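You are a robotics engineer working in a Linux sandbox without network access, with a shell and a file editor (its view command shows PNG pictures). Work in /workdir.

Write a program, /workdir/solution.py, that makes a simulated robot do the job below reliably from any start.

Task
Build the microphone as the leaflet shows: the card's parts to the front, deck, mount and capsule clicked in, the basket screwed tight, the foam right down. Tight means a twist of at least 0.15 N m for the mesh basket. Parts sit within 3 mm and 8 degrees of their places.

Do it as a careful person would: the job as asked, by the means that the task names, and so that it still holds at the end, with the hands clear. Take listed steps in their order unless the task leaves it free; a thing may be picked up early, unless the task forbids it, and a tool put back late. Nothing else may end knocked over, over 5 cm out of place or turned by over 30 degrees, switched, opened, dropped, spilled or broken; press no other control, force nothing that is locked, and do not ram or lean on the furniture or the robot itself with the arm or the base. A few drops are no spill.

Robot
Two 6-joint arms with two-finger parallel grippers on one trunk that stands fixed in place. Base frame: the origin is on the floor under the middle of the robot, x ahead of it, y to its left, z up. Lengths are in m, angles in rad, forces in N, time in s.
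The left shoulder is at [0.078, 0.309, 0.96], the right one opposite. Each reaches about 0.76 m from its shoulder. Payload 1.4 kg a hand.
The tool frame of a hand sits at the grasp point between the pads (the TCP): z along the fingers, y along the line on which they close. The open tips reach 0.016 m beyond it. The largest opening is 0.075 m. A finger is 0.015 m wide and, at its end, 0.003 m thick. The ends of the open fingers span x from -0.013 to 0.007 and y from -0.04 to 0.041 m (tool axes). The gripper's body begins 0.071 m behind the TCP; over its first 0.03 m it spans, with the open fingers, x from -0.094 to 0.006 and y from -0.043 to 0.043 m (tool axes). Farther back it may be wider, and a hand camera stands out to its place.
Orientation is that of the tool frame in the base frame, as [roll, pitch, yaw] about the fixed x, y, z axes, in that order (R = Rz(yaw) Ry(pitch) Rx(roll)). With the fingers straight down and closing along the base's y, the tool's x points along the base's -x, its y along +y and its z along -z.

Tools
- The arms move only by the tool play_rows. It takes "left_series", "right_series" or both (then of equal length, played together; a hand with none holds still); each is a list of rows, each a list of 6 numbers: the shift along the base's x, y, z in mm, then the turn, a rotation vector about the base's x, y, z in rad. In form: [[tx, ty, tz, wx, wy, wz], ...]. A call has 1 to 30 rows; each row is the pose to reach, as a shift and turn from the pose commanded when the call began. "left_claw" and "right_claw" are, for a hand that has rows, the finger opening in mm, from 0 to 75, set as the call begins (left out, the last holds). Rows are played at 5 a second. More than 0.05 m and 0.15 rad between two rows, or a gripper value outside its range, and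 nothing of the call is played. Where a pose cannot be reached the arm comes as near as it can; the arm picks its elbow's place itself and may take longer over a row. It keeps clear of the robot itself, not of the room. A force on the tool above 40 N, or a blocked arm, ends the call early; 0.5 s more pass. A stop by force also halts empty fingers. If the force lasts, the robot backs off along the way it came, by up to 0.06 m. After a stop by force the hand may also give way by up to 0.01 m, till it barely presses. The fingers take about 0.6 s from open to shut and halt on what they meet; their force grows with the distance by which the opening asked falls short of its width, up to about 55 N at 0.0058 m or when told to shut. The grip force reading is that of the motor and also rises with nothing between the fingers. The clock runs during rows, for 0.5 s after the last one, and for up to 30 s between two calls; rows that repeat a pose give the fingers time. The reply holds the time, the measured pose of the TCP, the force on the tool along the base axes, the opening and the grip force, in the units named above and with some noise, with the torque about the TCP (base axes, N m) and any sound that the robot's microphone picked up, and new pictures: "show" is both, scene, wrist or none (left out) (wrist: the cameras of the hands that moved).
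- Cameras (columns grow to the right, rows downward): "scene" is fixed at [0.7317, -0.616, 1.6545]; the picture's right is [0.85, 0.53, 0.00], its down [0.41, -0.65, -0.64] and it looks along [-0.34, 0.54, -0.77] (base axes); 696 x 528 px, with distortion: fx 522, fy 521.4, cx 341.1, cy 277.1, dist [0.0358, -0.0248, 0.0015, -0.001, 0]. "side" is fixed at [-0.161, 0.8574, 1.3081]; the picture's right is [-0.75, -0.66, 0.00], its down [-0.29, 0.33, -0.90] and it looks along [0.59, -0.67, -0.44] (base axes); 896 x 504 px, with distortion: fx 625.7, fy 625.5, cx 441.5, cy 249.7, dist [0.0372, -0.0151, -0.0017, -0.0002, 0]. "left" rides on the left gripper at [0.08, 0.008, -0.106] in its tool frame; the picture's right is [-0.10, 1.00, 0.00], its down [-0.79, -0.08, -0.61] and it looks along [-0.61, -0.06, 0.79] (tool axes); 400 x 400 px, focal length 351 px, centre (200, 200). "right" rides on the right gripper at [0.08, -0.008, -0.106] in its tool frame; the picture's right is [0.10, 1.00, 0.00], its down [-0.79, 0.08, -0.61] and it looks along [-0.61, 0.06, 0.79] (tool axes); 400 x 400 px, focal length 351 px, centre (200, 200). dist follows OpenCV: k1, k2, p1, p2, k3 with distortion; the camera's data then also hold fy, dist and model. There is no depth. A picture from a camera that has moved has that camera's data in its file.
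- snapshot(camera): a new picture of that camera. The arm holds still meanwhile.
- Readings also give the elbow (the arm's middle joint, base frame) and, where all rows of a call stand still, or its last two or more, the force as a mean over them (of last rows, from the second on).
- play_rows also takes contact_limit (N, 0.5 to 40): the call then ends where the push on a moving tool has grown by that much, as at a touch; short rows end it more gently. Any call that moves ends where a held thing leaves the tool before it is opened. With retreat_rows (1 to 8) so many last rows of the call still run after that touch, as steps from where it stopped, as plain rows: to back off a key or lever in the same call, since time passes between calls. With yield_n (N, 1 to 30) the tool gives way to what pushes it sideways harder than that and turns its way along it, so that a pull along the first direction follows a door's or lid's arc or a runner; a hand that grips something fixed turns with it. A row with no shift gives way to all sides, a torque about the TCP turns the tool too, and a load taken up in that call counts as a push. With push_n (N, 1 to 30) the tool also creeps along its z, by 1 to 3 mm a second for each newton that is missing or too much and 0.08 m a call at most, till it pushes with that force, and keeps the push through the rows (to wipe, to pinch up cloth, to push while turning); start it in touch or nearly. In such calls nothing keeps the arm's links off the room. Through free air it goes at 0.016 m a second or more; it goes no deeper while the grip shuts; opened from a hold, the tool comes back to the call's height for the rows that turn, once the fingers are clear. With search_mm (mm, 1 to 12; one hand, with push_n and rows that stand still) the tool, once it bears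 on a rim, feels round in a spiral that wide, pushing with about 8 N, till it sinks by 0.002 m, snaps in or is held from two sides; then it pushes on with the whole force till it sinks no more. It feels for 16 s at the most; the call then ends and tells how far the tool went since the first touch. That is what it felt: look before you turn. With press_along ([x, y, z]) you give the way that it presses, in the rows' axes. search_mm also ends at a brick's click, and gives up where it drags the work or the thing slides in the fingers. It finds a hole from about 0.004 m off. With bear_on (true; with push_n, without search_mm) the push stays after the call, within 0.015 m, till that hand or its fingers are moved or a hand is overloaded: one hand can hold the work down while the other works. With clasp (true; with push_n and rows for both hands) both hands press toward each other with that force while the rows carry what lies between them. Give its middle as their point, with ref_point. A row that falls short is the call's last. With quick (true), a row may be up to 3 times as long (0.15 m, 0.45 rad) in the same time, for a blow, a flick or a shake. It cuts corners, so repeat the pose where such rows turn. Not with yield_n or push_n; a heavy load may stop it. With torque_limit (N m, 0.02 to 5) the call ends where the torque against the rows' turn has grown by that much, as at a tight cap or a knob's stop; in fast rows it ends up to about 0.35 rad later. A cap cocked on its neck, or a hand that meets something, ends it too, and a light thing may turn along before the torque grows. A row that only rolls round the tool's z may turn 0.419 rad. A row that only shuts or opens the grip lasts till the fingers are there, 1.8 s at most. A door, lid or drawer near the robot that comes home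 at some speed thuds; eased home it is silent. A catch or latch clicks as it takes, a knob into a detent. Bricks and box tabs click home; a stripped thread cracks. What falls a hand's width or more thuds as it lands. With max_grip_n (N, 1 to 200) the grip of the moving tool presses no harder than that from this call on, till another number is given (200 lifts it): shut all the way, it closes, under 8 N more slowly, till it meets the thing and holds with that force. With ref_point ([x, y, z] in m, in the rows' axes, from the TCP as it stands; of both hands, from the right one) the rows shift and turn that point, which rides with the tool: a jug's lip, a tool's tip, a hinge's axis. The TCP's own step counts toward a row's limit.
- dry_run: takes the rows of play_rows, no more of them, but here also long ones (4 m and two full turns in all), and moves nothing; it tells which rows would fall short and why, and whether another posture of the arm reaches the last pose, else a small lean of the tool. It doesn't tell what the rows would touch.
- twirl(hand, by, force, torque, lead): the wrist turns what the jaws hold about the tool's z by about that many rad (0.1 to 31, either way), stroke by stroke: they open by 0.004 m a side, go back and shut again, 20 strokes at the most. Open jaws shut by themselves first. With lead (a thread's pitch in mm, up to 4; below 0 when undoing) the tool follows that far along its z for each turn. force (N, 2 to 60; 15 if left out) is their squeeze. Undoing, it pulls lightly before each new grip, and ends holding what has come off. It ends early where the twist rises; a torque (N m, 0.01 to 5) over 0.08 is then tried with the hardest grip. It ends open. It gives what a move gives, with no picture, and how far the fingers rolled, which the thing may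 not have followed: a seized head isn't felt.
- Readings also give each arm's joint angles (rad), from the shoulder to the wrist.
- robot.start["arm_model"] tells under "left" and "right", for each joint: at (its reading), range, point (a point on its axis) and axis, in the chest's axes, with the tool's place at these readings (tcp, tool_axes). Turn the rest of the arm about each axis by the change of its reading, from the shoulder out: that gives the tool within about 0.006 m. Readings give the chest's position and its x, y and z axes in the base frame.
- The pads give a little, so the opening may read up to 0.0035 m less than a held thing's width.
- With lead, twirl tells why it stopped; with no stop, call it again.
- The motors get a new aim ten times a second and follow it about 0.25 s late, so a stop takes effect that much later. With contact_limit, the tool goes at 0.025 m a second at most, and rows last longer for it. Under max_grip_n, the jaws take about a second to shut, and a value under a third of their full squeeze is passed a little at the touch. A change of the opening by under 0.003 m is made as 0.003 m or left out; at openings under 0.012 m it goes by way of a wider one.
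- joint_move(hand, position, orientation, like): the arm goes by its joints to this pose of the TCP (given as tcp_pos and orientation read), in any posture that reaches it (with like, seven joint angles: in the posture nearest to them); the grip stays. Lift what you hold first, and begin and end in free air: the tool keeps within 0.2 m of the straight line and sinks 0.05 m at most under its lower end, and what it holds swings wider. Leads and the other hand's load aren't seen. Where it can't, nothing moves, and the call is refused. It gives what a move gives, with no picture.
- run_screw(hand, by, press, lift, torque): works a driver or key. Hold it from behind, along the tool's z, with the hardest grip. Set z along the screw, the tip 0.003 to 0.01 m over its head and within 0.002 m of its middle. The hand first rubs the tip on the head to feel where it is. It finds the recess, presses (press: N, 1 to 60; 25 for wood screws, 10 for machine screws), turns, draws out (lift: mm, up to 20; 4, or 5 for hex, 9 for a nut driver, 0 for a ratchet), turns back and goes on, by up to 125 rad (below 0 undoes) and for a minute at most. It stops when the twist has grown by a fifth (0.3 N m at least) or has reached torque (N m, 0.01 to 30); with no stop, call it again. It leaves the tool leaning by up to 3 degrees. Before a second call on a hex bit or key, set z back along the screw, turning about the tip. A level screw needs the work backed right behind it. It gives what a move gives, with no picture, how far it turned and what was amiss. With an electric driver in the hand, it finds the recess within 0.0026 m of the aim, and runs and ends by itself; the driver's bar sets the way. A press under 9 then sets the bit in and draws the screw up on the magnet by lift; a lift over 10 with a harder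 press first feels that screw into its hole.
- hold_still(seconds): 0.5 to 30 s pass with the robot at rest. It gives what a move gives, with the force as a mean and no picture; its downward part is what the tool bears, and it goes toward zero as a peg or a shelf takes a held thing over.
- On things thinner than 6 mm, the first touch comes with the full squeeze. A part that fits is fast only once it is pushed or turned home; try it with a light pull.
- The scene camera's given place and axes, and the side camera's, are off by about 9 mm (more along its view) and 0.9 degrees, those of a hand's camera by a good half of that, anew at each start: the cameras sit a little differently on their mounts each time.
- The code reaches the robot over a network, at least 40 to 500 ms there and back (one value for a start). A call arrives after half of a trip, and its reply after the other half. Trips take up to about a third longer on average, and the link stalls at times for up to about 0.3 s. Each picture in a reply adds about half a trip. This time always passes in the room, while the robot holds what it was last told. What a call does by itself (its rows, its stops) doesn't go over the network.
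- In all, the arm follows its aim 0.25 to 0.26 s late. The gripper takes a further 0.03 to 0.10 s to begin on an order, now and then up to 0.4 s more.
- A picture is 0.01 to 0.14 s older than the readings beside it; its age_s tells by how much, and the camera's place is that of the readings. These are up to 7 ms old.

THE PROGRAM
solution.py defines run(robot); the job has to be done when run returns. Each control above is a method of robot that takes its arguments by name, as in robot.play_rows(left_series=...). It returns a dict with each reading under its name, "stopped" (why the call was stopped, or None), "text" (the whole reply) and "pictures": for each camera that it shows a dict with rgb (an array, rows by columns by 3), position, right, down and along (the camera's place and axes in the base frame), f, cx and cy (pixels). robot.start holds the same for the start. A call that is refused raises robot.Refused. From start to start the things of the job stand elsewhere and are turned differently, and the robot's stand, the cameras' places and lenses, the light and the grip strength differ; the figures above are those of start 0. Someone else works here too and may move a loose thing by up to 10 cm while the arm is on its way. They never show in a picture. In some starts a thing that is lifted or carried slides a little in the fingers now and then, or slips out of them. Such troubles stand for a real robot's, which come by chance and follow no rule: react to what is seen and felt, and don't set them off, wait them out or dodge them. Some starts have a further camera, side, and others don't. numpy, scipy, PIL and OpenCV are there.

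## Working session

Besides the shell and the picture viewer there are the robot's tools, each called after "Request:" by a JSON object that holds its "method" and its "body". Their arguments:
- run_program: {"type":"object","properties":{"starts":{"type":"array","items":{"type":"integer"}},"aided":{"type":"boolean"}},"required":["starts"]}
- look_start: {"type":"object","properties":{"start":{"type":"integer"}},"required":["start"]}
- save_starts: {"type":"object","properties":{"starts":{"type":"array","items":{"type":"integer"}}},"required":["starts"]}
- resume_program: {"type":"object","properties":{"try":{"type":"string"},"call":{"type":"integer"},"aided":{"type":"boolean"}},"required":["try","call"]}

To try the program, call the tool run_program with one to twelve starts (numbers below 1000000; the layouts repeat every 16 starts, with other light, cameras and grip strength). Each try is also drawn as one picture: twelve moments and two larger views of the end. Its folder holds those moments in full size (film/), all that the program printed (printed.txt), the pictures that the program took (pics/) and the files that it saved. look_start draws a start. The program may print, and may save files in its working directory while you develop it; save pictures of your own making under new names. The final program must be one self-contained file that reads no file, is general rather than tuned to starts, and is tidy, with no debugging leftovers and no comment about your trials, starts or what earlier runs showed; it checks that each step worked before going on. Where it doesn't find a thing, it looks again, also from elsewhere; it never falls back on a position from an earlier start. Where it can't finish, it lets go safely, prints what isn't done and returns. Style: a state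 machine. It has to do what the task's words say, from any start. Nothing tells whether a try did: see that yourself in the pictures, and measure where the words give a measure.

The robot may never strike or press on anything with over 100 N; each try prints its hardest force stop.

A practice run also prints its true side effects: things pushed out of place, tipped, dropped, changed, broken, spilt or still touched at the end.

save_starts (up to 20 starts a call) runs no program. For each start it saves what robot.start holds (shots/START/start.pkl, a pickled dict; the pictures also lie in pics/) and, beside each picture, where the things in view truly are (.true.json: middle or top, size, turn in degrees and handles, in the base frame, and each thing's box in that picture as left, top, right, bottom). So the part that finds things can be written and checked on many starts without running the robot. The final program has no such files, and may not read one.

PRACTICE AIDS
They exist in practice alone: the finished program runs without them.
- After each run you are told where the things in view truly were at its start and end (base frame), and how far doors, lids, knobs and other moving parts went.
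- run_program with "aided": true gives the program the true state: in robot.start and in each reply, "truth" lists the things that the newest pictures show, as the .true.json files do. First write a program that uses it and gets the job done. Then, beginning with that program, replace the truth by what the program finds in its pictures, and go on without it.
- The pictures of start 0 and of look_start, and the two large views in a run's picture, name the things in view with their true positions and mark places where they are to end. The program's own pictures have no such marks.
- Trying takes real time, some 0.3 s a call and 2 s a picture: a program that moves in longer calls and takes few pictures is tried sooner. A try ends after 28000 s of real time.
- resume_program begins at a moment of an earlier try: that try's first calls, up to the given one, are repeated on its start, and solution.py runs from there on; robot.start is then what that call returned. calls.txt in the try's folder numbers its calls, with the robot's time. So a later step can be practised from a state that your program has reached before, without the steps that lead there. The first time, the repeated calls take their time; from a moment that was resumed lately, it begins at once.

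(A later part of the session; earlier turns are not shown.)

```bash
cd /workdir && cat src/ma_hands.py src/mc_fitter.py
```

```text
# ----------------------------------------------------------------------------- handling

SOFT_GRIP = 0.0035
GOOD_MATCH = 0.5
PARKED = {hand: frame((0.24, 0.38 * np.sign(SHOULDER[hand][1]), 1.0), tool_axes(0, 0.1)) for hand in HANDS}


class Lost(Trouble):
    """A part is not where it was thought to be."""

    def __init__(self, part):
        super().__init__(f"the {part.name} is not where it was expected")
        self.part = part


class Hands:
    """Moves the arms about, and picks parts up and puts them down."""

    def __init__(self, bench):
        self.bench, self.rig = bench, bench.rig

    def go(self, arm, q, clear_way=True):
        """Move by a free route; the other arm makes way if it has to."""
        route = self.bench.space(arm).route(arm.joints(), q)
        if route is None and clear_way:
            self.park(self.rig.other(arm))
            route = self.bench.space(arm).route(arm.joints(), q)
        if route is None:
            raise Trouble("there is no free route")
        if self.rig.follow(arm, sampled(route, 0.025 if arm.held else 0.04)):
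            raise Trouble("a move was stopped")
        self.check_grip(arm)

    def reach(self, arm, pose):
        q, room = arm.solve(pose)
        if room < -0.02:
            raise Trouble("a pose is out of reach")
        self.go(arm, q)

    def park(self, arm):
        q = arm.solve(PARKED[arm.hand])[0]
        if travel(arm.joints(), q) > 0.03:
            self.go(arm, q, clear_way=False)
        if not arm.held and arm.opening < WIDE_OPEN - 0.005:
            self.rig.grip(arm, WIDE_OPEN)

    def get_ready(self, arm, opening=WIDE_OPEN):
        """Give an empty hand the bench to itself, and set its fingers where there is room to."""
        self.park(self.rig.other(arm))
        if Space(arm, self.bench.blocks(), opening=min(opening, WIDE_OPEN)).clearance(arm.joints()[None])[0] < 0.003:
            self.park(arm)
        if abs(arm.opening - opening) > 0.003:
            self.rig.grip(arm, opening)

    def withdraw(self, arm, distance=0.04):
        """Draw the open fingers away from what lies between them."""
        pose = arm.pose()
        ways = unit([Z - pose[:3, 2], Z - 3 * pose[:3, 2], -pose[:3, 2], Z, Z - X, 0.3 * Z - X])
        for goal in shifted(pose, np.vstack([ways, ways / 2]) * distance):
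            if arm.solve(goal)[1] > -0.01:
                self.rig.glide(arm, goal, 0.007)
                return

    def watch(self, arm, point, poses):
        """Bring the other hand's camera to see a point from aside, clear of this arm at these poses."""
        watcher = self.rig.other(arm)
        q, sight = camera_poses(watcher, point, (0.17, 0.3), (200, 150), 5000)
        eyes = (watcher.pose(q) @ watcher.camera_seat())[:, :3, 3]
        bodies = [self.bench.body(arm, arm.solve(pose)[0]) for pose in poses]
        other = tuple(np.concatenate(part) for part in zip(*bodies))
        own_sight = unit((point - transform(poses[0], arm.camera_seat()[:3, 3]))[:2])
        cost = (8 * norm(eyes - point) + 2.5 * (unit(sight[:, :2]) @ own_sight) ** 2 + 4 * (sight[:, 2] + 0.42) ** 2
                + 0.5 * travel(watcher.joints(), q))
        order = np.argsort(cost)
        order = order[Space(watcher, self.bench.blocks(), other).clearance(q[order]) > 0.028]
        if not len(order):
            raise Trouble("the other hand finds no place to look from")
        self.go(watcher, q[order[0]], clear_way=False)
        return watcher

    def check_grip(self, arm):
        """Make sure that the fingers have not closed on nothing."""
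        if arm.held and arm.opening < 0.4 * arm.width:
            raise Trouble(f"the {arm.held.name} slipped out")

    def opening_for(self, arm, part, tool, width):
        """The widest opening for the fingers that the things round a part allow."""
        q = arm.solve(backed_off(tool, np.array([[0], [0.015]])))[0]
        spares = np.array([LOOKING_OPENING, 0.014, 0.01, SPARE_OPENING])
        gaps = np.array([Space(arm, self.bench.blocks([part]), opening=min(width + spare, WIDE_OPEN)).clearance(q).min()
                         for spare in spares])
        return width + spares[np.argmax(gaps >= np.minimum(0.3 * spares, gaps[-1] - 0.0003))]

    def take(self, part, move):
        """Grip a part with the hold chosen for a move."""
        arm, bench = move.arm, self.bench
        self.get_ready(arm, move.width + LOOKING_OPENING)
        part.pose = part.pose @ inverse(move.turn)
        self.reach(arm, backed_off(part.pose @ move.hold, STANDOFF))
        if part.is_guided():
            seen = bench.examine([arm], [part, *bench.beneath(part)], {part: SEATING})
        else:
            seen = bench.examine([arm], [part], {part: AT_REST})
        if seen[part].quality < GOOD_MATCH:
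            raise Lost(part)
        tool = part.pose @ move.hold
        opening = self.opening_for(arm, part, tool, move.width)
        self.rig.grip(arm, opening)
        self.rig.glide(arm, backed_off(tool, 0.018))
        self.rig.settle(arm, backed_off(tool, 0.016), Z * 0.01, 0.001)
        self.rig.glide(arm, backed_off(tool, 0.001), 0.004)
        there = self.rig.settle(arm, tool, Z * 0.01, 0.0008) < 0.004
        grip = inverse(arm.pose()) @ part.pose
        if there:
            self.rig.grip(arm, 0 if part.squeeze else move.width - SOFT_GRIP, part.squeeze or 200)
        if not there or part.squeeze and abs(arm.opening - move.width + 0.0009) > min(0.004, 0.4 * move.width):
            self.rig.grip(arm, opening)
            self.withdraw(arm)
            raise Lost(part)
        arm.held, arm.width = part, arm.opening
        arm.grip = shifted(grip, -Y * transform(grip, move.hold[:3, 3])[1])

    def lift(self, arm, height=LIFT):
        arm.burden = 1.1 * arm.held.weight
        if self.rig.glide(arm, shifted(arm.pose(), Z * height), 0.006, free=False):
            raise Trouble("a move was stopped")
        arm.burden = arm.held.weight
        self.check_grip(arm)

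    def find_in_hand(self, arm, arms=None):
        """Measure how the part sits in the hand, also after it has slid."""
        part, arms = arm.held, arms or [arm]
        if self.bench.examine(arms, [part])[part].quality < 0.65:
            x, z, turn = grid(np.linspace(-0.016, 0.016, 9), np.linspace(-0.016, 0.016, 9), np.linspace(-0.6, 0.6, 9))
            slides = frame(Z * 0.01) @ frame(np.c_[x, 0 * x, z], about(Y, turn)) @ frame(-Z * 0.01)
            if self.bench.examine(arms, [part], trials=arm.pose() @ slides @ arm.grip)[part].quality < 0.45:
                raise Trouble(f"the {part.name} does not show in the hand")

    def let_go(self, arm, play=RELEASE_OPENING):
        part = arm.held
        self.rig.relax(arm)
        part.pose = arm.pose() @ arm.grip
        self.rig.grip(arm, arm.opening + play + 0.001)
        arm.held = None
        self.withdraw(arm)

    def put(self, arm, pose):
        """Set the held part down."""
        part = arm.held
        self.reach(arm, shifted(pose @ inverse(arm.grip), Z * 0.025))
        if part is not self.bench.foot:
            self.find_in_hand(arm)
        tool = pose @ inverse(arm.grip)
        self.rig.glide(arm, shifted(tool, Z * 0.008), 0.005)
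        self.rig.settle(arm, shifted(tool, Z * 0.006), arm.grip[:3, 3], 0.002, 3)
        self.rig.glide(arm, shifted(tool, -Z * 0.003), 0.002, free=False)
        self.let_go(arm)
        part.pose = frame((*part.pose[:2, 3], pose[2, 3]), pose[:3, :3])
        if self.bench.examine([arm], [part], {part: AT_REST * [1, 1, 1, 1, 1, 1.5]}, (25, *FROM_AFAR))[part].quality < GOOD_MATCH:
            raise Lost(part)

    def come_clear(self, arm):
        """After a trouble: see what the hand still holds, and raise it from whatever it is near."""
        if not arm.burden:
            self.rig.relax(arm)
        part = arm.held
        if part:
            try:
                self.check_grip(arm)
                if part is not self.bench.foot:
                    self.find_in_hand(arm)
            except Trouble:
                arm.held, arm.burden = None, 0.0
                self.bench.lose(part)
            part.pose = arm.pose() @ arm.grip
        if arm.held and part.is_guided():
            if part.rise() < part.engaged + 0.002:
                self.let_go(arm)
            else:
                self.lift(arm, part.mouths[0] + HOVER - part.rise())
        space = self.bench.space(arm, self.bench.lost)
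        exits = [q for q in space.exits(arm.joints()) if space.is_free(arm.joints(), q, 0.01)]
        if exits and arm.pose()[2, 3] < MAT + 0.13:
            self.rig.follow(arm, sampled([arm.joints(), max(exits, key=lambda q: arm.pose(q)[2, 3])], 0.015))


# ----------------------------------------------------------------------------- fitting parts

BASKET_GRIP, BASKET_PUSH = 25, 3
FREE_TWIST, TIGHT_TWIST = 0.008, 0.028
LONGEST_SCREWING = 32


def pushing(forces, lever):
    """Wrenches at the TCP for downward forces that act at the end of a lever from it."""
    down = -Z * np.asarray(forces, float)[..., None]
    return np.concatenate(np.broadcast_arrays(down, np.cross(lever, down)), -1)


class Fitter:
    """Puts parts into the microphone with one hand, while the other hand's camera watches."""

    def __init__(self, hands):
        self.hands, self.bench, self.rig = hands, hands.bench, hands.rig

    @staticmethod
    def height(arm):
        """How far the held part is above its home."""
        return (inverse(arm.held.home()) @ arm.pose() @ arm.grip)[2, 3]

    @staticmethod
    def tool_for(arm, rise):
        """The tool's pose that has the held part so far above its home."""
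        return arm.held.home() @ frame(Z * rise) @ inverse(arm.grip)

    @staticmethod
    def pitched(arm, q, rise):
        """Joint angles from which the held part is higher by the shoulder's pitch alone."""
        return q + np.multiply.outer(rise / jacobian(q, arm.grip[:3, 3])[2, 1], np.eye(6)[1])

    def look(self, arm, stages=FROM_NEAR):
        """Measure the held part against the microphone with both cameras."""
        self.hands.check_grip(arm)
        arms, part, stack = [arm, self.rig.other(arm)], arm.held, self.bench.beneath(arm.held)
        seen = self.bench.examine(arms, [part, *stack], stages=stages)
        if np.average([seen[p].quality for p in stack], weights=[seen[p].points + 1 for p in stack]) < GOOD_MATCH:
            raise Lost(self.bench.foot)
        if seen[part].quality < 0.6:
            self.hands.find_in_hand(arm, arms)
            self.bench.examine(arms, [part, *stack], stages=FROM_NEAR)

    def hover(self, arm, low):
        """Bring the held part over the microphone, and the other hand to watch it go down so low."""
        part = arm.held
        hover, lowest = self.tool_for(arm, part.mouths[0] + HOVER), self.tool_for(arm, low)
        self.hands.reach(arm, hover)
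        self.hands.watch(arm, transform(part.home(), Z * part.mouths[0]),
                         [hover, lowest, backed_off(lowest, 0.04), shifted(lowest, -Z * 0.04)])
        self.look(arm, FROM_AFAR)

    def align(self, arm, mouth):
        """Bring the held part to where the shoulder's pitch alone takes it into a mouth at that height."""
        def above(rise):
            return arm.pose(self.pitched(arm, arm.solve(self.tool_for(arm, mouth))[0], rise))

        self.rig.glide(arm, above(0.005), 0.004)
        for _ in range(4):
            self.rig.settle(arm, above(0.004), arm.grip[:3, 3], 0.0004, upright=0.25)
            self.look(arm)
            miss = difference(above(self.height(arm) - mouth) @ arm.grip, arm.pose() @ arm.grip)
            if norm(miss[:2]) < 0.0007 and norm(miss[3:]) < 0.035:
                break

    def sink(self, arm, rise):
        """Lower the held part to a height without moving it aside."""
        drop = rise - self.height(arm)
        steps = np.linspace(0, drop, 3 + int(abs(drop) / 0.002))[1:]
        self.rig.follow(arm, self.pitched(arm, arm.joints(), steps), free=False)

    def enter(self, arm, mouth):
        """Try to get the held part into a mouth at that height."""
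        for _ in range(4):
            self.align(arm, mouth)
            self.sink(arm, mouth - 0.006)
            for force in (0, 3, 6):
                if force:
                    self.press(arm, force)
                if self.height(arm) < mouth - 0.0022 - 0.0001 * force:
                    return True
            self.rig.relax(arm)
            self.sink(arm, mouth + 0.004)
        return False

    def lower(self, arm, rise):
        """Slide the held part down its guides to a height, or until it stops."""
        while (left := self.height(arm) - rise) > 0.002:
            self.rig.glide(arm, self.tool_for(arm, rise + max(left - 0.012, 0)), 0.004, free=False)
            if self.height(arm) - rise > left - 0.001:
                return

    def press(self, arm, force):
        """Push the held part straight down for a moment."""
        forces = force * np.array([0.3, 0.55, 0.75, 0.9, 1, 1, 1, 0.7, 0.35, 0])
        self.rig.follow(arm, [arm.joints()] * len(forces), pushing(forces, arm.pose()[:3, :3] @ arm.grip[:3, 3]))

    def push_home(self, arm):
        """Push the held part to its seat; one that clicks is pushed ever harder until it does."""
        part, clicks = arm.held, self.rig.sounds["snap"]
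        self.lower(arm, 0.002 if part.click else 0)
        for force in (6, *np.linspace(part.click, part.click + 8, 3)) if part.click else (4,):
            if self.rig.sounds["snap"] == clicks:
                self.press(arm, force)

    def insert(self, arm, through):
        """Bring the held part into its guides, and with through right down to its seat. Ends with it let go."""
        part = arm.held
        low = 0.0 if through else part.engaged
        self.hover(arm, low)
        if not self.enter(arm, part.mouths[0]):
            raise Trouble(f"the {part.name} does not go in")
        for mouth in part.mouths[1:]:
            self.lower(arm, mouth + 0.006)
            if not self.enter(arm, mouth):
                self.sink(arm, mouth - 0.002)
        if through and part.squeeze:
            self.push_home(arm)
        else:
            self.lower(arm, part.engaged)
            if part.squeeze:
                self.press(arm, 3)
        self.hands.let_go(arm)

    def measure(self, part, arms):
        """See how far down its guides a part has gone."""
        trials = np.vstack([part.way_home(), part.pose[None]])
        seen = self.bench.examine(arms, [part, *self.bench.beneath(part)], {part: SEATING}, FROM_NEAR, trials)
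        if seen[part].quality < GOOD_MATCH or not part.is_guided():
            raise Lost(part)
        part.pose = part.likest(part.pose, part.home())

    def tamp(self, part, arm):
        """Press a soft part down by its top, with the fingertips."""
        top, tilt = transform(part.pose, Z * part.shape.corners[:, 2].max()), np.radians([35.0])
        tool = frame(top) @ hold_poses(heading(top - SHOULDER[arm.hand])[None], tilt, TIP_HALF * np.cos(tilt), TIP_HALF * np.sin(tilt))[0]
        self.hands.get_ready(arm, 0.014)
        self.hands.reach(arm, shifted(tool, Z * 0.03))
        self.rig.glide(arm, shifted(tool, Z * 0.003))
        force = 2
        while force < 11 and (drop := tool[2, 3] - arm.pose()[2, 3]) < part.rise() + 0.003:
            push = pushing(force, tool[:3, :3] @ [TIP_HALF, 0, FINGER_TIP])
            self.rig.follow(arm, [arm.solve(shifted(tool, -Z * (drop + 0.002)))[0]], push)
            force += 2 * (tool[2, 3] - arm.pose()[2, 3] < drop + 0.002)
        self.rig.relax(arm)
        self.rig.glide(arm, shifted(tool, Z * 0.02))

    def stroke(self, arm, tools, axis, twists):
        """Turn the basket through these tool poses. Returns how far it went, and whether it has become tight.

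        The soft joints fall short of the turn in proportion to the twist; twists gathers these shortfalls.
        """
        path, k, excess = arm.solve(tools)[0], 0, 0.0
        while k < len(tools) - 1 and excess < TIGHT_TWIST:
            rows = slice(k + 1, k + (2 if excess > 0.01 else 3))
            if self.rig.follow(arm, path[rows], pushing(BASKET_PUSH, axis - tools[rows, :3, 3])):
                raise Trouble("screwing was stopped")
            k += len(path[rows])
            twists.append(difference(arm.pose(), tools[k])[5])
            excess = twists[-1] - min(np.median(twists), 2 * FREE_TWIST)
        self.rig.relax(arm)
        return k * STROKE_STEP, excess >= TIGHT_TWIST

    def tighten(self, basket):
        """Screw the basket down, stroke by stroke, until the twist shows that it is tight. Returns the arm used."""
        arm, holds = Chooser(self.bench, basket).screwing_stroke()
        if arm is None:
            raise Trouble("no hand can turn the basket")
        width, middle = basket.holds.widths[0], len(holds) // 2
        self.hands.get_ready(arm, width + LOOKING_OPENING)
        self.hands.reach(arm, backed_off(shifted(holds[middle], basket.pose[:3, 3]), STANDOFF))
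        self.measure(basket, [arm])
        axis = basket.pose[:3, 3]
        tools = shifted(holds, axis)
        self.rig.glide(arm, tools[middle])
        twists, turn, tight = [FREE_TWIST] * 3, 0.0, False
        while turn < LONGEST_SCREWING and not tight:
            self.rig.follow(arm, self.back_along(arm, tools, 0))
            self.rig.settle(arm, tools[0], tolerance=0.0012, tries=2)
            self.rig.grip(arm, 0, BASKET_GRIP)
            if abs(arm.opening - width) > 0.005:
                raise Trouble("the fingers missed the basket")
            angle, tight = self.stroke(arm, tools, axis, twists)
            turn += angle
            self.rig.grip(arm, width + STROKE_OPENING)
        self.rig.follow(arm, self.back_along(arm, tools, middle))
        self.hands.withdraw(arm)
        if not tight:
            raise Trouble("the basket does not get tight")
        return arm

    @staticmethod
    def back_along(arm, tools, goal):
        """The joint path along a stroke from where the arm is to the pose with that number."""
        path = arm.solve(tools)[0]
        return path[np.linspace(k := travel(arm.joints(), path).argmin(), goal, abs(k - goal) + 1).round().astype(int)]
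```

```bash
cd /workdir && cat src/md_job.py src/m6_parts.py
```

```text
# ----------------------------------------------------------------------------- the job

MOST_TROUBLES, MOST_MOVES, MOST_PUSHES = 6, 10, 4
SEATED, SOFTLY_SEATED = 0.0015, 0.0022


class State(enum.Enum):
    SURVEY = "survey"
    LOCATE = "locate"
    CHOOSE = "choose"
    TAKE = "take"
    SET_DOWN = "set_down"
    INSERT = "insert"
    CHECK = "check"
    PUSH_HOME = "push_home"
    TIGHTEN = "tighten"
    NEXT_PART = "next_part"
    RECOVER = "recover"
    FINISH = "finish"
    GIVE_UP = "give_up"


class Job:
    """The state machine. Each state is a method that does one step, checks it and returns the next state."""

    def __init__(self, robot):
        self.robot, self.rig = robot, Rig(robot)
        self.bench = Bench(self.rig)
        self.hands = Hands(self.bench)
        self.scout, self.fitter = Scout(self.hands), Fitter(self.hands)
        self.to_do = list(self.bench.parts)
        self.site = self.move = None
        self.arms = []
        self.counts = collections.Counter()
        self.snaps_before = 0

    @property
    def part(self):
        return self.to_do[0]

    def run(self, state=State.SURVEY):
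        while state:
            try:
                state = getattr(self, state.value)()
            except (Trouble, self.robot.Refused) as trouble:
                print(f"{state.value}: {trouble}")
                state = self.after(state, trouble)
        print("Not done: " + ", ".join(part.name for part in self.to_do) if self.to_do else "The microphone is built.")

    def after(self, state, trouble):
        """The state that deals with a trouble."""
        if isinstance(trouble, Lost):
            self.bench.lose(trouble.part)
        self.counts["troubles"] += 1
        if state in (State.FINISH, State.GIVE_UP):
            return state if self.counts["troubles"] < MOST_TROUBLES + 3 else None
        return State.RECOVER if self.counts["troubles"] <= MOST_TROUBLES else State.GIVE_UP

    def survey(self):
        for arm in self.rig.arms.values():
            self.rig.synchronise(arm)
        self.bench.lost = self.scout.survey()
        return State.LOCATE

    def locate(self):
        for part in list(self.bench.lost):
            self.scout.locate(part)
            self.bench.lost.remove(part)
        self.arms = []
        return State.CHOOSE

    def choose(self):
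        part, bench = self.part, self.bench
        if not bench.holder(part):
            if part.is_guided():
                return State.CHECK
            if part.shape is MOUNT and abs(part.pose[2, 2]) < 0.7:
                self.scout.tell_ends(part)
        self.counts["moves"] += 1
        chooser = Chooser(bench, part)
        if part is bench.foot:
            self.site = chooser.building_site() if self.site is None else self.site
            self.move = chooser.toward(self.site) if self.counts["moves"] < 6 else None
        else:
            self.move = chooser.next_move() if self.counts["moves"] <= MOST_MOVES else None
        if not self.move and chooser.holder:
            self.move = chooser.putting_down()
        if self.move:
            return State.TAKE
        if part is bench.foot and not chooser.holder:
            return State.NEXT_PART
        raise Trouble(f"no hand has a way to move the {part.name}")

    def take(self):
        arm = self.move.arm
        if arm.held:
            arm.grip = arm.grip @ inverse(self.move.turn)
        else:
            self.hands.take(self.part, self.move)
            self.hands.lift(arm)
        return State.INSERT if self.move.goal is None else State.SET_DOWN

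    def set_down(self):
        self.hands.put(self.move.arm, self.move.goal)
        return State.CHOOSE

    def insert(self):
        self.fitter.insert(self.move.arm, self.move.through)
        self.arms = list(self.rig.arms.values())
        return State.CHECK

    def check(self):
        part = self.part
        self.fitter.measure(part, self.arms or [self.scout.face(part)])
        if part not in self.bench.built:
            self.bench.built.append(part)
        if part.click:
            done = part.rise() < (0.003 if self.rig.sounds["snap"] > self.snaps_before else 0.0007 * (self.counts["pushes"] > 1))
        elif part.shape is BASKET and not self.counts["tightened"]:
            return State.TIGHTEN if part.rise() < part.engaged + SEATED else State.PUSH_HOME
        else:
            done = part.rise() < SOFTLY_SEATED
        return State.NEXT_PART if done else State.PUSH_HOME

    def push_home(self):
        part = self.part
        self.counts["pushes"] += 1
        if self.counts["pushes"] > MOST_PUSHES:
            return State.GIVE_UP
        move = Chooser(self.bench, part).straight_home(part.turns[:1])
        if move is None:
            raise Trouble(f"no hand can push the {part.name}")
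        if part.squeeze:
            self.hands.take(part, move)
            self.fitter.push_home(move.arm)
            self.hands.let_go(move.arm)
        else:
            self.fitter.tamp(part, move.arm)
        self.arms = [move.arm] if part.squeeze else []
        return State.CHECK

    def tighten(self):
        self.arms = [self.fitter.tighten(self.part)]
        self.counts["tightened"] += 1
        return State.CHECK

    def next_part(self):
        self.to_do.pop(0)
        self.counts.clear()
        self.snaps_before = self.rig.sounds["snap"]
        return State.CHOOSE if self.to_do else State.FINISH

    def recover(self):
        for arm in self.rig.arms.values():
            self.hands.come_clear(arm)
        return State.SURVEY if self.bench.foot.pose is None else State.LOCATE

    def finish(self):
        for arm in self.rig.arms.values():
            self.hands.park(arm)

    def give_up(self):
        for arm in self.rig.arms.values():
            self.hands.come_clear(arm)
            if arm.held and (move := Chooser(self.bench, arm.held).putting_down()):
                self.hands.put(arm, move.goal)
        return State.FINISH


def run(robot):
    Job(robot).run()


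# ----------------------------------------------------------------------------- the kit

ALL_ROUND = np.arange(12) * np.pi / 6
ACROSS_WIDTH, ACROSS_FACES = np.array([0.5, -0.5]) * np.pi, np.array([0, np.pi])
TIP_HALF = 0.0068


class Holds(NamedTuple):
    """Tool poses in a part's frame, with the width between the fingers and a penalty for each."""
    poses: np.ndarray
    widths: np.ndarray
    penalties: np.ndarray


def hold_poses(azimuth, tilt, along, height):
    """Tool poses with the middle of the fingertips at a height, and so far beyond the part's axis."""
    axes = tool_axes(azimuth, tilt)
    tips = np.stack(np.broadcast_arrays(along * np.cos(azimuth), along * np.sin(azimuth), height), -1)
    return frame(tips - axes[..., 2] * FINGER_TIP, axes)


def hold_rows(width, azimuth, tilt, along, height, penalty):
    return [(pose, width / 1e3, penalty) for pose in hold_poses(azimuth, tilt, along, height)]


def from_above(width, azimuths, floor, overlap, penalty=0.0):
    """Holds whose fingers come down to a floor and cover so much of the part above it; lengths in mm."""
    azimuth, tilt = grid(azimuths, np.radians(np.arange(-30, 51, 10)))
    along = overlap / 2e3 * np.tan(tilt - 0.3)
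    return hold_rows(width, azimuth, tilt, along, floor / 1e3 + TIP_HALF * np.abs(np.sin(tilt)), penalty)


def from_aside(width, azimuths, height, past, penalty=0.0, sides=(-1, 1)):
    """Holds whose fingers reach so far past the part's axis at a height; lengths in mm."""
    azimuth, side, tilt = grid(azimuths, sides, np.radians(np.arange(50, 111, 10)))
    along = side * (past / 1e3 - TIP_HALF * np.abs(np.cos(tilt)))
    return hold_rows(width, azimuth, side * tilt, along, np.full(len(tilt), height / 1e3), penalty)


def moved(holds, motions, penalty=0.0):
    """The holds, and their images under motions that leave the gripped faces the same."""
    return holds + [(motion @ pose, width, own + penalty) for motion in motions for pose, width, own in holds]


def post(radius, low, high, pose=np.eye(4)):
    return Block(pose @ frame(Z * (low + high) / 2e3), np.array([radius, radius, (high - low) / 2]) / 1e3, True)


def brick(x, y, z):
    return box_between(*np.transpose([limits(extent) for extent in (x, y, z)]) / 1e3)


def tipped(shape, angle=90, roll=0):
    """The pose of a shape on the ground at the origin, rolled about its axis and then tipped forward; in degrees."""
    pose = turned(X, np.radians(angle)) @ turned(Z, np.radians(roll)) @ frame(-shape.centre)
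    return shifted(pose, -Z * transform(pose, shape.corners)[:, 2].min())


class Mark:
    """A dark rectangle in a round face at the top of a part, and the turns that change nothing else; in mm."""

    def __init__(self, half, surround, height, contrast, turns):
        points = np.transpose(grid(*(np.linspace(-a, a, 19) for a in surround), [height]))
        points = points[norm(points[:, :2] / surround) <= 1]
        inside = (np.abs(points[:, :2]) < half).all(1)
        self.points, self.weights = points / 1e3, ~inside / (~inside).sum() - inside / inside.sum()
        self.area, self.contrast, self.turns = 4e-6 * np.prod(half), contrast, np.array(turns)


class Part:
    """One part of the microphone: how it looks, how to hold it and where it belongs.

    turns lists the poses that leave it unchanged, rests the ways it is laid on level ground, leans the other
    ways it may lie there, nests its places on the board. It sits on its base at the height seat. On the way there it passes the mouths of its guides at
    those heights above the seat, and from engaged downward it stays in them by itself; all three in mm.
    It is gripped with the force squeeze, or only up to its width if that is 0, and clicks in at the force click.
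    """

    def __init__(self, name, shape, hull, holds, turns, rests, base=None, seat=0, mouths=(0,), engaged=0, squeeze=25,
                 click=0, weight=0, nests=(), leans=(), mark=None):
        self.name, self.shape, self.hull, self.turns, self.rests = name, shape, hull, np.array(turns), rests
        self.holds = Holds(*map(np.array, zip(*holds)))
        self.base, self.seat, self.mouths, self.engaged = base, seat / 1e3, np.array(mouths) / 1e3, engaged / 1e3
        self.squeeze, self.click, self.weight, self.nests, self.leans, self.mark = squeeze, click, weight, nests, leans, mark
        self.skin = np.vstack([block.skin() for block in hull])
        self.round = len(turns) > 2
        self.pose = None

    def home(self):
        return self.base.pose @ frame(Z * self.seat)

    def middle(self):
        return transform(self.pose, self.shape.centre)

    def is_guided(self):
        """Whether the part stands in line with its home, no higher than the first of its mouths."""
        if not self.base or self.base.pose is None or self.pose is None:
            return False
        local = inverse(self.home()) @ self.likest(self.pose, self.home())
        return norm(local[:2, 3]) < 0.008 and local[2, 2] > 0.95 and -0.006 < local[2, 3] < self.mouths[0] + 0.004

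    def rise(self):
        """How far the part stands above its home."""
        return (inverse(self.home()) @ self.likest(self.pose, self.home()))[2, 3]

    def way_home(self):
        """Poses on the part's way down through its guides."""
        return self.home() @ frame(Z * np.arange(0, self.mouths[0] + 0.003, 0.002)[:, None])

    def balls(self, pose):
        return np.c_[transform(pose, self.skin), np.zeros(len(self.skin))]

    def likest(self, pose, model):
        """The same pose of the part, described as nearly like a model pose as its symmetry allows."""
        poses = pose @ self.turns
        pose = poses[(poses[:, :3, :3] * model[:3, :3]).sum((1, 2)).argmax()]
        return pose @ turned(Z, heading((inverse(pose) @ model)[:2, 0])) if self.round else pose


def end_for_end(length):
    return frame(Z * length / 1e3, about(X, np.pi))


def kit():
    """The parts in the leaflet's order."""
    standing, half_turns, all_turns = np.eye(4), turned(Z, ACROSS_FACES), turned(Z, ALL_ROUND)
    disc = frame(Z * 0.0273)
    foot = Part("foot", FOOT,
                [post(56, 0, 11.6), post(23, 11.6, 53), *(brick(x, 4.4, (53, 128)) for x in ((13.5, 18.4), (-18.4, -13.5)))],
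                from_above(36.8, ACROSS_WIDTH, 98, 24), [standing], [standing], squeeze=55, weight=13.3)
    card = Part("card", CARD, [brick(16, 1.2, (0, 66)), brick(9.6, (-12.4, 0), (6, 42))],
                from_above(2.4, ACROSS_FACES, 52, 12) + from_above(32, ACROSS_WIDTH, 42, 20, 0.5)
                + [hold for height in (8, 15, 22, 30, 37, 44)
                   for hold in from_aside(32, ACROSS_WIDTH, height, min(7, 14.8 - height / 4.1), abs(height - 37) / 40)],
                [standing], [tipped(CARD, 104), tipped(CARD, -90)],
                foot, 54, [74], 57, 20, nests=frame(RACK_PLACE, about(Z, ACROSS_WIDTH)),
                leans=[tipped(CARD, 52), tipped(CARD, 90, 58), tipped(CARD, 90, -58)])
    tube = Part("tube", TUBE, [post(23, 0, 80)],
                moved(from_above(45.8, ALL_ROUND, 54, 24) + from_aside(45.8, ALL_ROUND, 56, 12), [end_for_end(79.7)]),
                [*all_turns, *(all_turns @ end_for_end(79.7))], [standing, tipped(TUBE)], foot, 48, [80, 6])
    deck = Part("deck", DECK, [post(23, 0, 15.2), post(19.6, 15.2, 21.6)], from_above(45.6, ALL_ROUND, 8, 8),
                half_turns, [standing], tube, 74, [6], 2, 55, 24,
                leans=[tipped(DECK, 180)], mark=Mark((8.3, 5.8), (10.3, 10.3), 21, 0.4, turned(Z, np.radians(np.arange(-90, 90, 1.5)))))
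    mount = Part("mount", MOUNT, [brick(8, 5.5, (0, 29))],
                 from_above(16, ACROSS_WIDTH, 16, 12) + from_above(11, ACROSS_FACES, 16, 12)
                 + moved(from_aside(16, ACROSS_WIDTH, 21, 3.7) + from_aside(11, ACROSS_FACES, 21, 6), [end_for_end(29)]),
                 half_turns, [standing, tipped(MOUNT), tipped(MOUNT, 90, 90)], deck, 10, [12], 5, 50, 18,
                 mark=Mark((4.3, 1.7), (7.5, 4.6), 29, 0.25, [standing, end_for_end(29)]))
    capsule = Part("capsule", CAPSULE, [post(16, -4.8, 4.8, disc @ turned(X, np.pi / 2)), brick(7, 4.7, (0, 13))],
                   from_above(32, ACROSS_WIDTH, 19, 16) + from_above(9.6, ACROSS_FACES, 24, 16, 0.5)
                   + moved(from_aside(32, ACROSS_WIDTH, 27, 3),
                           disc @ turned(Y, np.radians([-40, -20, 20, 40, 140, 160, 180, 200, 220])) @ inverse(disc), 1.0),
                   half_turns, [tipped(CAPSULE)], mount, 21, [8], 4, 40, 18,
                   nests=[frame(HOLDER_PLACE + Z * 0.0035, about(Z, np.pi / 2))])
    basket = Part("basket", BASKET, [post(23, 0, 70)],
                  from_above(45, ALL_ROUND, 40, 20) + moved(from_aside(45, ALL_ROUND, 42, 12), [end_for_end(66)]),
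                  all_turns, [standing, tipped(BASKET)], deck, 16, [59, 8], 3.5)
    foam = Part("foam", FOAM, [post(29, 0, 64)], from_above(57.6, ALL_ROUND, 30, 20) + from_aside(57.6, ALL_ROUND, 35, 14),
                all_turns, [standing, tipped(FOAM)], basket, 16, [54], 46, 0)
    return [foot, card, tube, deck, mount, capsule, basket, foam]
```

```bash
cd /workdir && cat src/m9_choose.py src/mb_scout.py
```

```text
# ----------------------------------------------------------------------------- choosing holds

LOOKING_OPENING, SPARE_OPENING, RELEASE_OPENING = 0.018, 0.007, 0.008
STANDOFF, LIFT, HOVER = 0.05, 0.04, 0.012
STROKE_STEP, STROKE_OPENING = 0.1, 0.014
MOST_GIVE = 0.115


def backed_off(tools, distance):
    """Tool poses drawn away from a part, half upward and half backward."""
    return shifted(tools, unit(Z - tools[..., :3, 2]) * distance)


def lean(tools):
    """How far the fingers point away from straight down."""
    return np.arccos(np.clip(-tools[..., 2, 2], -1, 1))


class Transfer(NamedTuple):
    """An arm, a hold on a part, and where the part goes with it: to a goal on the mat, or else home.

    The hold is given for the part after one of its turns. With through it can press the part right in.
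    """
    cost: float
    arm: Arm
    hold: np.ndarray
    width: float
    goal: np.ndarray = None
    turn: np.ndarray = np.eye(4)
    through: bool = False


def cheapest(moves):
    return min((move for move in moves if np.isfinite(move.cost)), key=lambda move: move.cost, default=None)


class Chooser:
    """Finds the arm and the hold for a part's next move; a part in a hand keeps both."""

    def __init__(self, bench, part):
        self.bench, self.part, self.blocks = bench, part, bench.blocks([part])
        self.holder = bench.holder(part)
        self.arms, self.holds = list(bench.rig.arms.values()), part.holds
        if self.holder:
            self.arms = [self.holder]
            self.holds = Holds(inverse(self.holder.grip)[None], np.array([self.holder.opening]), np.zeros(1))

    def _rate(self, arm, stages, wanted):
        """What it costs to pass through the stages, each a table of tool poses by hold with the fingers' play."""
        solved = [arm.solve(tools) for tools, _ in stages]
        room = np.min([room for _, room in solved], 0)
        usable = wanted & (room > (0.02 if self.holder else 0.08))
        gap = np.full(room.shape, 0.02)
        for (q, _), (_, play) in zip(solved, stages):
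            for width in np.unique(self.holds.widths):
                rows = usable & (self.holds.widths == width)
                if rows.any():
                    space = Space(arm, self.blocks, opening=min(width + play, WIDE_OPEN))
                    gap[rows] = np.minimum(gap[rows], space.clearance(q[rows]))
            usable &= gap > (-0.003 if self.holder else 0.0008)
        return np.where(usable, 0.12 / np.maximum(room, 0.08) + 0.002 / (np.maximum(gap, -0.0015) + 0.002), np.inf)

    def _give(self, arm, tools, force):
        """How far the arm gives under a force along the part's axis, as a share of what the robot puts up with."""
        if not force:
            return np.zeros(tools.shape[:-2])
        return force * compliance(arm.solve(tools)[0], inverse(self.holds.poses)[:, :3, 3]) / MOST_GIVE

    def resting(self, arm, poses, wanted=True):
        """Costs of taking the part up from these poses, or of putting it down there, by pose and hold."""
        tools = poses[:, None] @ self.holds.poses
        stages = [(tools, SPARE_OPENING), (backed_off(tools, 0.012), SPARE_OPENING),
                  (backed_off(tools, 0.028), SPARE_OPENING), (backed_off(tools, STANDOFF), LOOKING_OPENING),
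                  (shifted(tools, Z * LIFT), 0)]
        give = self._give(arm, tools, 1.15 * self.part.weight)
        return self._rate(arm, stages, wanted & (give < 1)) + self.holds.penalties + 0.5 * (1 + tools[..., 2, 2]) + 2 * give ** 2

    def taking(self, arm):
        return np.zeros(1) if self.holder else self.resting(arm, self.part.pose[None])[0]

    def homing(self, arm, turns, wanted=True):
        """Costs of bringing the part to its home, by turn and hold, and which of them can press it right in."""
        part = self.part
        tools = (part.home() @ turns)[:, None] @ self.holds.poses
        upright = wanted & ((turns[:, None] @ self.holds.poses)[..., 2, 3] > part.shape.centre[2] - 0.014)
        give, costs = self._give(arm, tools, part.click), []
        for rise, allowed in ((0, upright & (lean(tools) < (0.55 if part.click else 0.75))), (part.engaged, upright)):
            low = shifted(tools, Z * rise)
            stages = [(low, 0), (low, RELEASE_OPENING), (backed_off(low, 0.04), RELEASE_OPENING),
                      (shifted(tools, Z * (part.mouths[0] + HOVER)), 0)]
            costs.append(self._rate(arm, stages, allowed) + 1.5 * np.minimum(lean(tools), 0.8) ** 2)
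        through = np.isfinite(costs[0])
        return np.where(through, costs[0] + 1.5 * give ** 2, costs[1] + 5), through

    def straight_home(self, turns=None):
        turns, moves = self.part.turns if turns is None else turns, []
        for arm in self.arms:
            taking = self.taking(arm)
            costs, through = self.homing(arm, turns, np.isfinite(taking))
            turn, hold = np.unravel_index((costs + taking).argmin(), costs.shape)
            moves.append(Transfer(costs[turn, hold] + taking[hold], arm, turns[turn] @ self.holds.poses[hold],
                                  self.holds.widths[hold], None, turns[turn], through[turn, hold]))
        return cheapest(moves)

    def to_one_of(self, poses, costs):
        """The cheapest way to put the part down in one of these poses, which have costs of their own."""
        moves = []
        for arm in self.arms if len(poses) else ():
            taking = self.taking(arm)
            total = self.resting(arm, poses, np.isfinite(taking) & np.isfinite(costs)[:, None]) + taking + costs[:, None]
            goal, hold = np.unravel_index(total.argmin(), total.shape)
            moves.append(Transfer(total[goal, hold], arm, self.holds.poses[hold], self.holds.widths[hold], poses[goal]))
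        return cheapest(moves)

    def room_at(self, poses):
        """How far the part would stay from the things round it, in each of these poses on the mat."""
        raised = np.maximum(transform(poses, self.part.skin), [-1, -1, MAT + 0.004])
        return np.min([block.distance(raised).min(-1) for block in self.blocks if block.top() > MAT + 0.003], 0)

    def spots(self):
        """The part's ways of lying, each at a few places on the mat that are well apart and have room for it."""
        x, y = grid(np.linspace(-0.06, 0.06, 5), np.linspace(-0.24, 0.24, 25))
        places = frame(transform(self.bench.board, np.c_[x, y, 0 * x]))
        chosen = []
        for attitude in attitudes(self.part, self.part.rests):
            options = places @ attitude
            corners = transform(inverse(self.bench.board) @ options, self.part.skin)
            merit = np.minimum(self.room_at(options), 0.04) - 0.1 * norm(places[:, :2, 3] - (0.35, 0))
            merit[(self.room_at(options) < 0.012) | (np.abs(corners[..., :2]) > MAT_HALF).any((1, 2))] = -np.inf
            for _ in range(8):
                if np.isfinite(merit.max()):
                    chosen.append(options[merit.argmax()])
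                    merit[norm(options[:, :3, 3] - chosen[-1][:3, 3]) < 0.05] = -np.inf
        return np.reshape(chosen, (-1, 4, 4))

    def by_way_of_the_mat(self):
        """A move to a pose on the mat from which the part can go straight home, or else to a roomier one."""
        part, poses = self.part, self.spots()
        if not part.round:
            poses = (poses[:, None] @ part.turns).reshape(-1, 4, 4)
        onward = 30 + 10 * norm(poses[:, :2, 3] - (0.35, 0))
        for arm in self.arms if len(poses) else ():
            homing = self.homing(arm, part.turns)[0].min(0)
            onward = np.minimum(onward, (self.resting(arm, poses, np.isfinite(homing)) + homing).min(1))
        return self.to_one_of(poses, onward + 2.0 * (poses[:, 2, 2] > 0.9) * (part.shape is MOUNT))

    def putting_down(self):
        """A move of the held part to a near place on the mat."""
        poses = (self.spots()[:, None] @ self.part.turns).reshape(-1, 4, 4)
        return self.to_one_of(poses, 5 * norm(poses[:, :3, 3] - self.holder.pose()[:3, 3]))

    def next_move(self):
        return self.straight_home() or self.by_way_of_the_mat()

    def screwing_stroke(self):
        """The arm and the tool poses, relative to the part's place, for the longest clockwise stroke round it."""
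        place, best = self.part.pose[:3, 3], (0.5, None, None)
        for arm, tilt in itertools.product(self.arms, np.radians(np.arange(15, 46, 5))):
            azimuths = heading(place - SHOULDER[arm.hand]) + np.arange(12, -13, -1) * STROKE_STEP
            tilts = np.full(len(azimuths), tilt)
            holds = hold_poses(azimuths, tilts, 0.013 * np.tan(tilts - 0.2), 0.027)
            q, room = arm.solve(shifted(holds, place))
            gaps = Space(arm, self.blocks, opening=self.holds.widths[0] + STROKE_OPENING).clearance(q)
            runs = itertools.groupby(range(len(q)), ((room > 0.1) & (gaps > 0.01)).__getitem__)
            run = max((list(run) for usable, run in runs if usable), key=len, default=[])
            if len(run) > 3:
                best = max(best, (len(run) * STROKE_STEP - 1.3 * tilt + 1.2, arm, holds[run]), key=lambda option: option[0])
        return best[1:]

    def _awkwardness(self, poses):
        """How badly the foot would stand in these poses, for the arms' reach and for room."""
        far = norm(poses[..., None, :2, 3] - np.array([SHOULDER[hand][:2] for hand in HANDS]))
        return 25 * far.max(-1) + 10 * far.min(-1) + 25 * np.maximum(0.03 - self.room_at(poses), 0)

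    def _rehearse(self, foot_pose):
        """How many parts would have no way home, with the foot in this pose."""
        parts, stuck = self.bench.parts, 0
        poses = [part.pose for part in parts]
        self.part.pose = foot_pose
        for part in parts[1:]:
            move = Chooser(self.bench, part).next_move()
            stuck += 1 if move is None else 0.3 * (move.cost > 30)
            part.pose = part.home()
        for part, pose in zip(parts, poses):
            part.pose = pose
        return stuck

    def building_site(self):
        """The pose of the foot at which the arms work best: near them, and turned to suit the way the card lies."""
        yaw = -np.pi / 2 if self.bench.parts[1].pose[2, 2] > 0.9 else np.pi / 2
        x, y = grid(np.linspace(-0.035, 0.035, 6), np.linspace(-0.1, 0.1, 15))
        poses = self.bench.board @ frame(np.c_[x, y, 0 * x], about(Z, yaw))
        poses = poses[self.room_at(poses) > 0.009]
        poses = np.vstack([poses, frame(self.part.pose[None, :3, 3], self.bench.board[:3, :3] @ about(Z, yaw))])
        tried = []
        for pose in distinct(poses[np.argsort(self._awkwardness(poses))], self.part.turns, ORIGIN, 0.025, 1, 5):
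            tried.append((self._rehearse(pose), pose))
            if not tried[-1][0]:
                break
        return min(tried, key=lambda option: option[0])[1]

    def toward(self, site):
        """A move of the foot that brings it nearer to a pose; None if it is near enough or no move helps."""
        def remoteness(poses):
            return 40 * norm(poses[..., :2, 3] - site[:2, 3]) + 4 * np.abs(heading((inverse(site) @ poses)[..., :2, 0]))

        x, y, yaw = grid((-0.02, 0, 0.02), (-0.03, 0, 0.03), np.radians(np.arange(-120, 121, 15)))
        poses = nudged(site, np.c_[x, y, 0 * x, 0 * x, 0 * x, yaw])
        gains = remoteness(self.part.pose) - remoteness(poses)
        roomy = (self.room_at(poses) > 0.009) | ((x == 0) & (y == 0))
        on_board = (np.abs(transform(inverse(self.bench.board), poses[:, :3, 3])[:, 0]) < 0.045) | ((x == 0) & (y == 0))
        return self.to_one_of(poses, np.where((gains > 0.8) & roomy & on_board, -gains, np.inf))


# ----------------------------------------------------------------------------- looking round

WORKPLACE = np.array([0.45, -0.06, MAT])
SEARCHED = np.array([[-0.16, -0.42, 0], [0.13, 0.42, 0]])
SEARCH_ORDER = ("foam", "tube", "foot", "card", "basket", "deck", "capsule", "mount")


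def in_open_view(cameras, points):
    """Which points each camera pose shows beside and between its fingers, and how far off they are."""
    local = transform(inverse(cameras), points)
    u, v = np.moveaxis(local[..., :2] / np.maximum(local[..., 2:], 1e-3) * 351 + 200, -1, 0)
    inside = (local[..., 2] > 0) & (np.abs(u - 200) < 180) & (v > 20)
    return inside & ((v < 150) | ((np.abs(u - 200) < 70) & (v < 290))), norm(local)


def patch(low, high, step=0.03):
    """Points at the height of the parts, between two corners on the ground."""
    x, y = grid(*(np.linspace(a, b, 2 + int((b - a) / step)) for a, b in zip(low[:2], high[:2])))
    return np.c_[x, y, 0 * x + MAT + 0.02]


class Scout:
    """Searches the bench with the hands' cameras."""

    def __init__(self, hands):
        self.hands, self.bench, self.rig = hands, hands.bench, hands.rig
        self.random = np.random.default_rng(0)

    def view_from(self, arm, q):
        self.hands.go(arm, q)
        return self.bench.views(arm)[0]

    def free_arms(self):
        """The arms that hold nothing, one after the other, each with wide fingers and the bench to itself."""
        for arm in self.rig.arms.values():
            if not arm.held:
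                self.hands.get_ready(arm)
                yield arm

    def overview(self):
        """One view from high up for each hand."""
        views = []
        for arm in self.free_arms():
            side = np.sign(SHOULDER[arm.hand][1])
            q, sight = camera_poses(arm, WORKPLACE - Y * side * 0.06, (0.42, 0.5), (200, 110), 6000)
            roll = np.abs((arm.pose(q) @ arm.camera_seat())[:, 2, 0])
            cost = roll - 3 * sight @ unit([0.3, -side, -1.1]) + 10 * (self.bench.space(arm).clearance(q) < 0.03)
            views += self.view_from(arm, q[cost.argmin()])
        return views

    def cover(self, points, count, distances=(0.27, 0.42)):
        """So many views for each free hand, which between them show these points."""
        views, seen = [], np.zeros(len(points))
        for arm in self.free_arms():
            own = np.where((points[:, 1] - points[:, 1].mean()) * np.sign(SHOULDER[arm.hand][1]) > -0.05, 1, 0.3)
            targets = points[self.random.choice(len(points), 24, p=own / own.sum())]
            q = np.vstack([camera_poses(arm, target, distances, (200, 95), 300)[0] for target in targets])
            q = q[self.bench.space(arm).clearance(q) > 0.03]
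            cameras = arm.pose(q) @ arm.camera_seat()
            shown, far = in_open_view(cameras, points)
            steep = cameras[:, 2, 3:] - points[:, 2] > 0.55 * far
            worth = shown * steep * np.minimum(1, np.mean(distances) / far) ** 4 * own
            for _ in range(count if len(q) else 0):
                best = (24 * worth @ 0.3 ** seen / len(points) - travel(arm.joints(), q)).argmax()
                views += self.view_from(arm, q[best])
                seen += worth[best]
                worth[travel(q[best], q) < 0.08] *= 0.3
        return views

    def nests(self, part):
        """The places off the ground where a part can be."""
        nests = [self.bench.board @ nest for nest in part.nests]
        return np.array(nests + list(part.way_home() if part.base in self.bench.built and part in self.bench.lost else ()))

    def survey(self):
        """Calibrate the arms, and find the furniture and the parts. Returns the parts that remain doubtful."""
        bench = self.bench
        views = self.overview()
        views += self.cover(transform(find_board(views), patch((-0.13, -0.39), (0.13, 0.39)) - Z * MAT), 5)
        fit, agreement = bench.calibrate(views)
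        if agreement < 0.4:
            for arm in self.rig.arms.values():
                arm.errors = Unknown(ARM_ERROR_SPREAD, ARM_ERROR_MEAN)
            raise Trouble("the mat does not show clearly")
        fit.learn(*(arm.errors for arm in self.rig.arms.values()))
        finder = bench.finder(views, bench.parts)
        leaflet = finder.find_leaflet(bench.board)
        if leaflet.agreement > GOOD_MATCH:
            bench.leaflet = leaflet.pose
            finder.accept(LEAFLET, leaflet.pose)
        corners, doubtful = transform(bench.board, SEARCHED)[:, :2], []
        for part in sorted(bench.parts, key=lambda part: SEARCH_ORDER.index(part.name)):
            sighting = finder.find(part, *corners, self.nests(part))
            part.pose = sighting.pose
            if sighting.is_sure():
                finder.accept(part.shape, part.pose)
            else:
                doubtful.append(part)
        tall = UNSEEN_ROOM[2:] if bench.leaflet is None else [block.moved(bench.leaflet) for block in LEAFLET_HULL]
        bench.furniture = [TABLE_TOP, *(block.moved(bench.board) for block in BOARD_HULL), *finder.devices(bench.board), *tall]
        return doubtful

    def locate(self, part):
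        """Search for a part round its last known place, then all over the bench, then round the best guess."""
        bench, place = self.bench, part.middle()
        wanted, sought = (bench.built, bench.microphone()) if part is bench.foot else ([part], part)
        for reach, count in ((0.14, 2), (None, 4), (0.05, 2)):
            low, high = transform(bench.board, SEARCHED * 1.1) if reach is None else (place - reach, place + reach)
            views = bench.steady(self.cover(patch(low, high), count, (0.27, 0.42) if reach is None else (0.2, 0.36)))
            sighting = bench.finder(views, wanted).find(sought, low[:2], high[:2], self.nests(part))
            place = transform(sighting.pose, sought.shape.centre)
            if sighting.is_sure():
                bench.place(part, sighting.pose)
                return
        raise Trouble(f"the {part.name} is nowhere to be seen")

    def face(self, part):
        """Bring the nearer hand's camera to see a part from aside. Returns that arm."""
        arm = min(self.rig.arms.values(), key=lambda arm: norm(SHOULDER[arm.hand] - part.middle()))
        self.hands.get_ready(arm)
        return self.hands.watch(self.rig.other(arm), part.middle(), [self.rig.other(arm).pose()])

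    def tell_ends(self, part):
        """Look at both ends of a lying part, to see which one has the mark."""
        blocks, scores = self.bench.blocks([part]), np.zeros(len(part.mark.turns))
        for end in part.pose @ part.mark.turns:
            target, options = transform(end, part.mark.points.mean(0)), []
            for arm in self.rig.arms.values():
                q, sight = camera_poses(arm, target, (0.14, 0.3), (200, 130), 4000)
                eyes = (arm.pose(q) @ arm.camera_seat())[:, :3, 3]
                lines = target + (eyes - target) * np.linspace(0.03, 0.6, 30)[:, None, None]
                open_ = np.min([block.distance(lines).min(0) for block in blocks], 0) > 0.001
                worth = -(sight @ end[:3, 2]) / norm(eyes - target) * open_ * (Space(arm, blocks).clearance(q) > 0.025)
                options += [(worth.max(), arm, q[worth.argmax()])] if len(q) else []
            worth, arm, q = max(options, key=lambda option: option[0])
            if worth > 1:
                self.hands.get_ready(arm)
                finder = self.bench.finder(self.bench.steady(self.view_from(arm, q)), [part])
                sighting = finder.refine(part.shape, part.pose, AT_REST, FROM_AFAR)
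                if sighting.agreement < GOOD_MATCH:
                    raise Lost(part)
                scores += finder.evidence.darkness(part.mark, sighting.pose @ part.mark.turns)
                if np.ptp(scores) > 25:
                    break
        part.pose = part.pose @ part.mark.turns[scores.argmax()]
```

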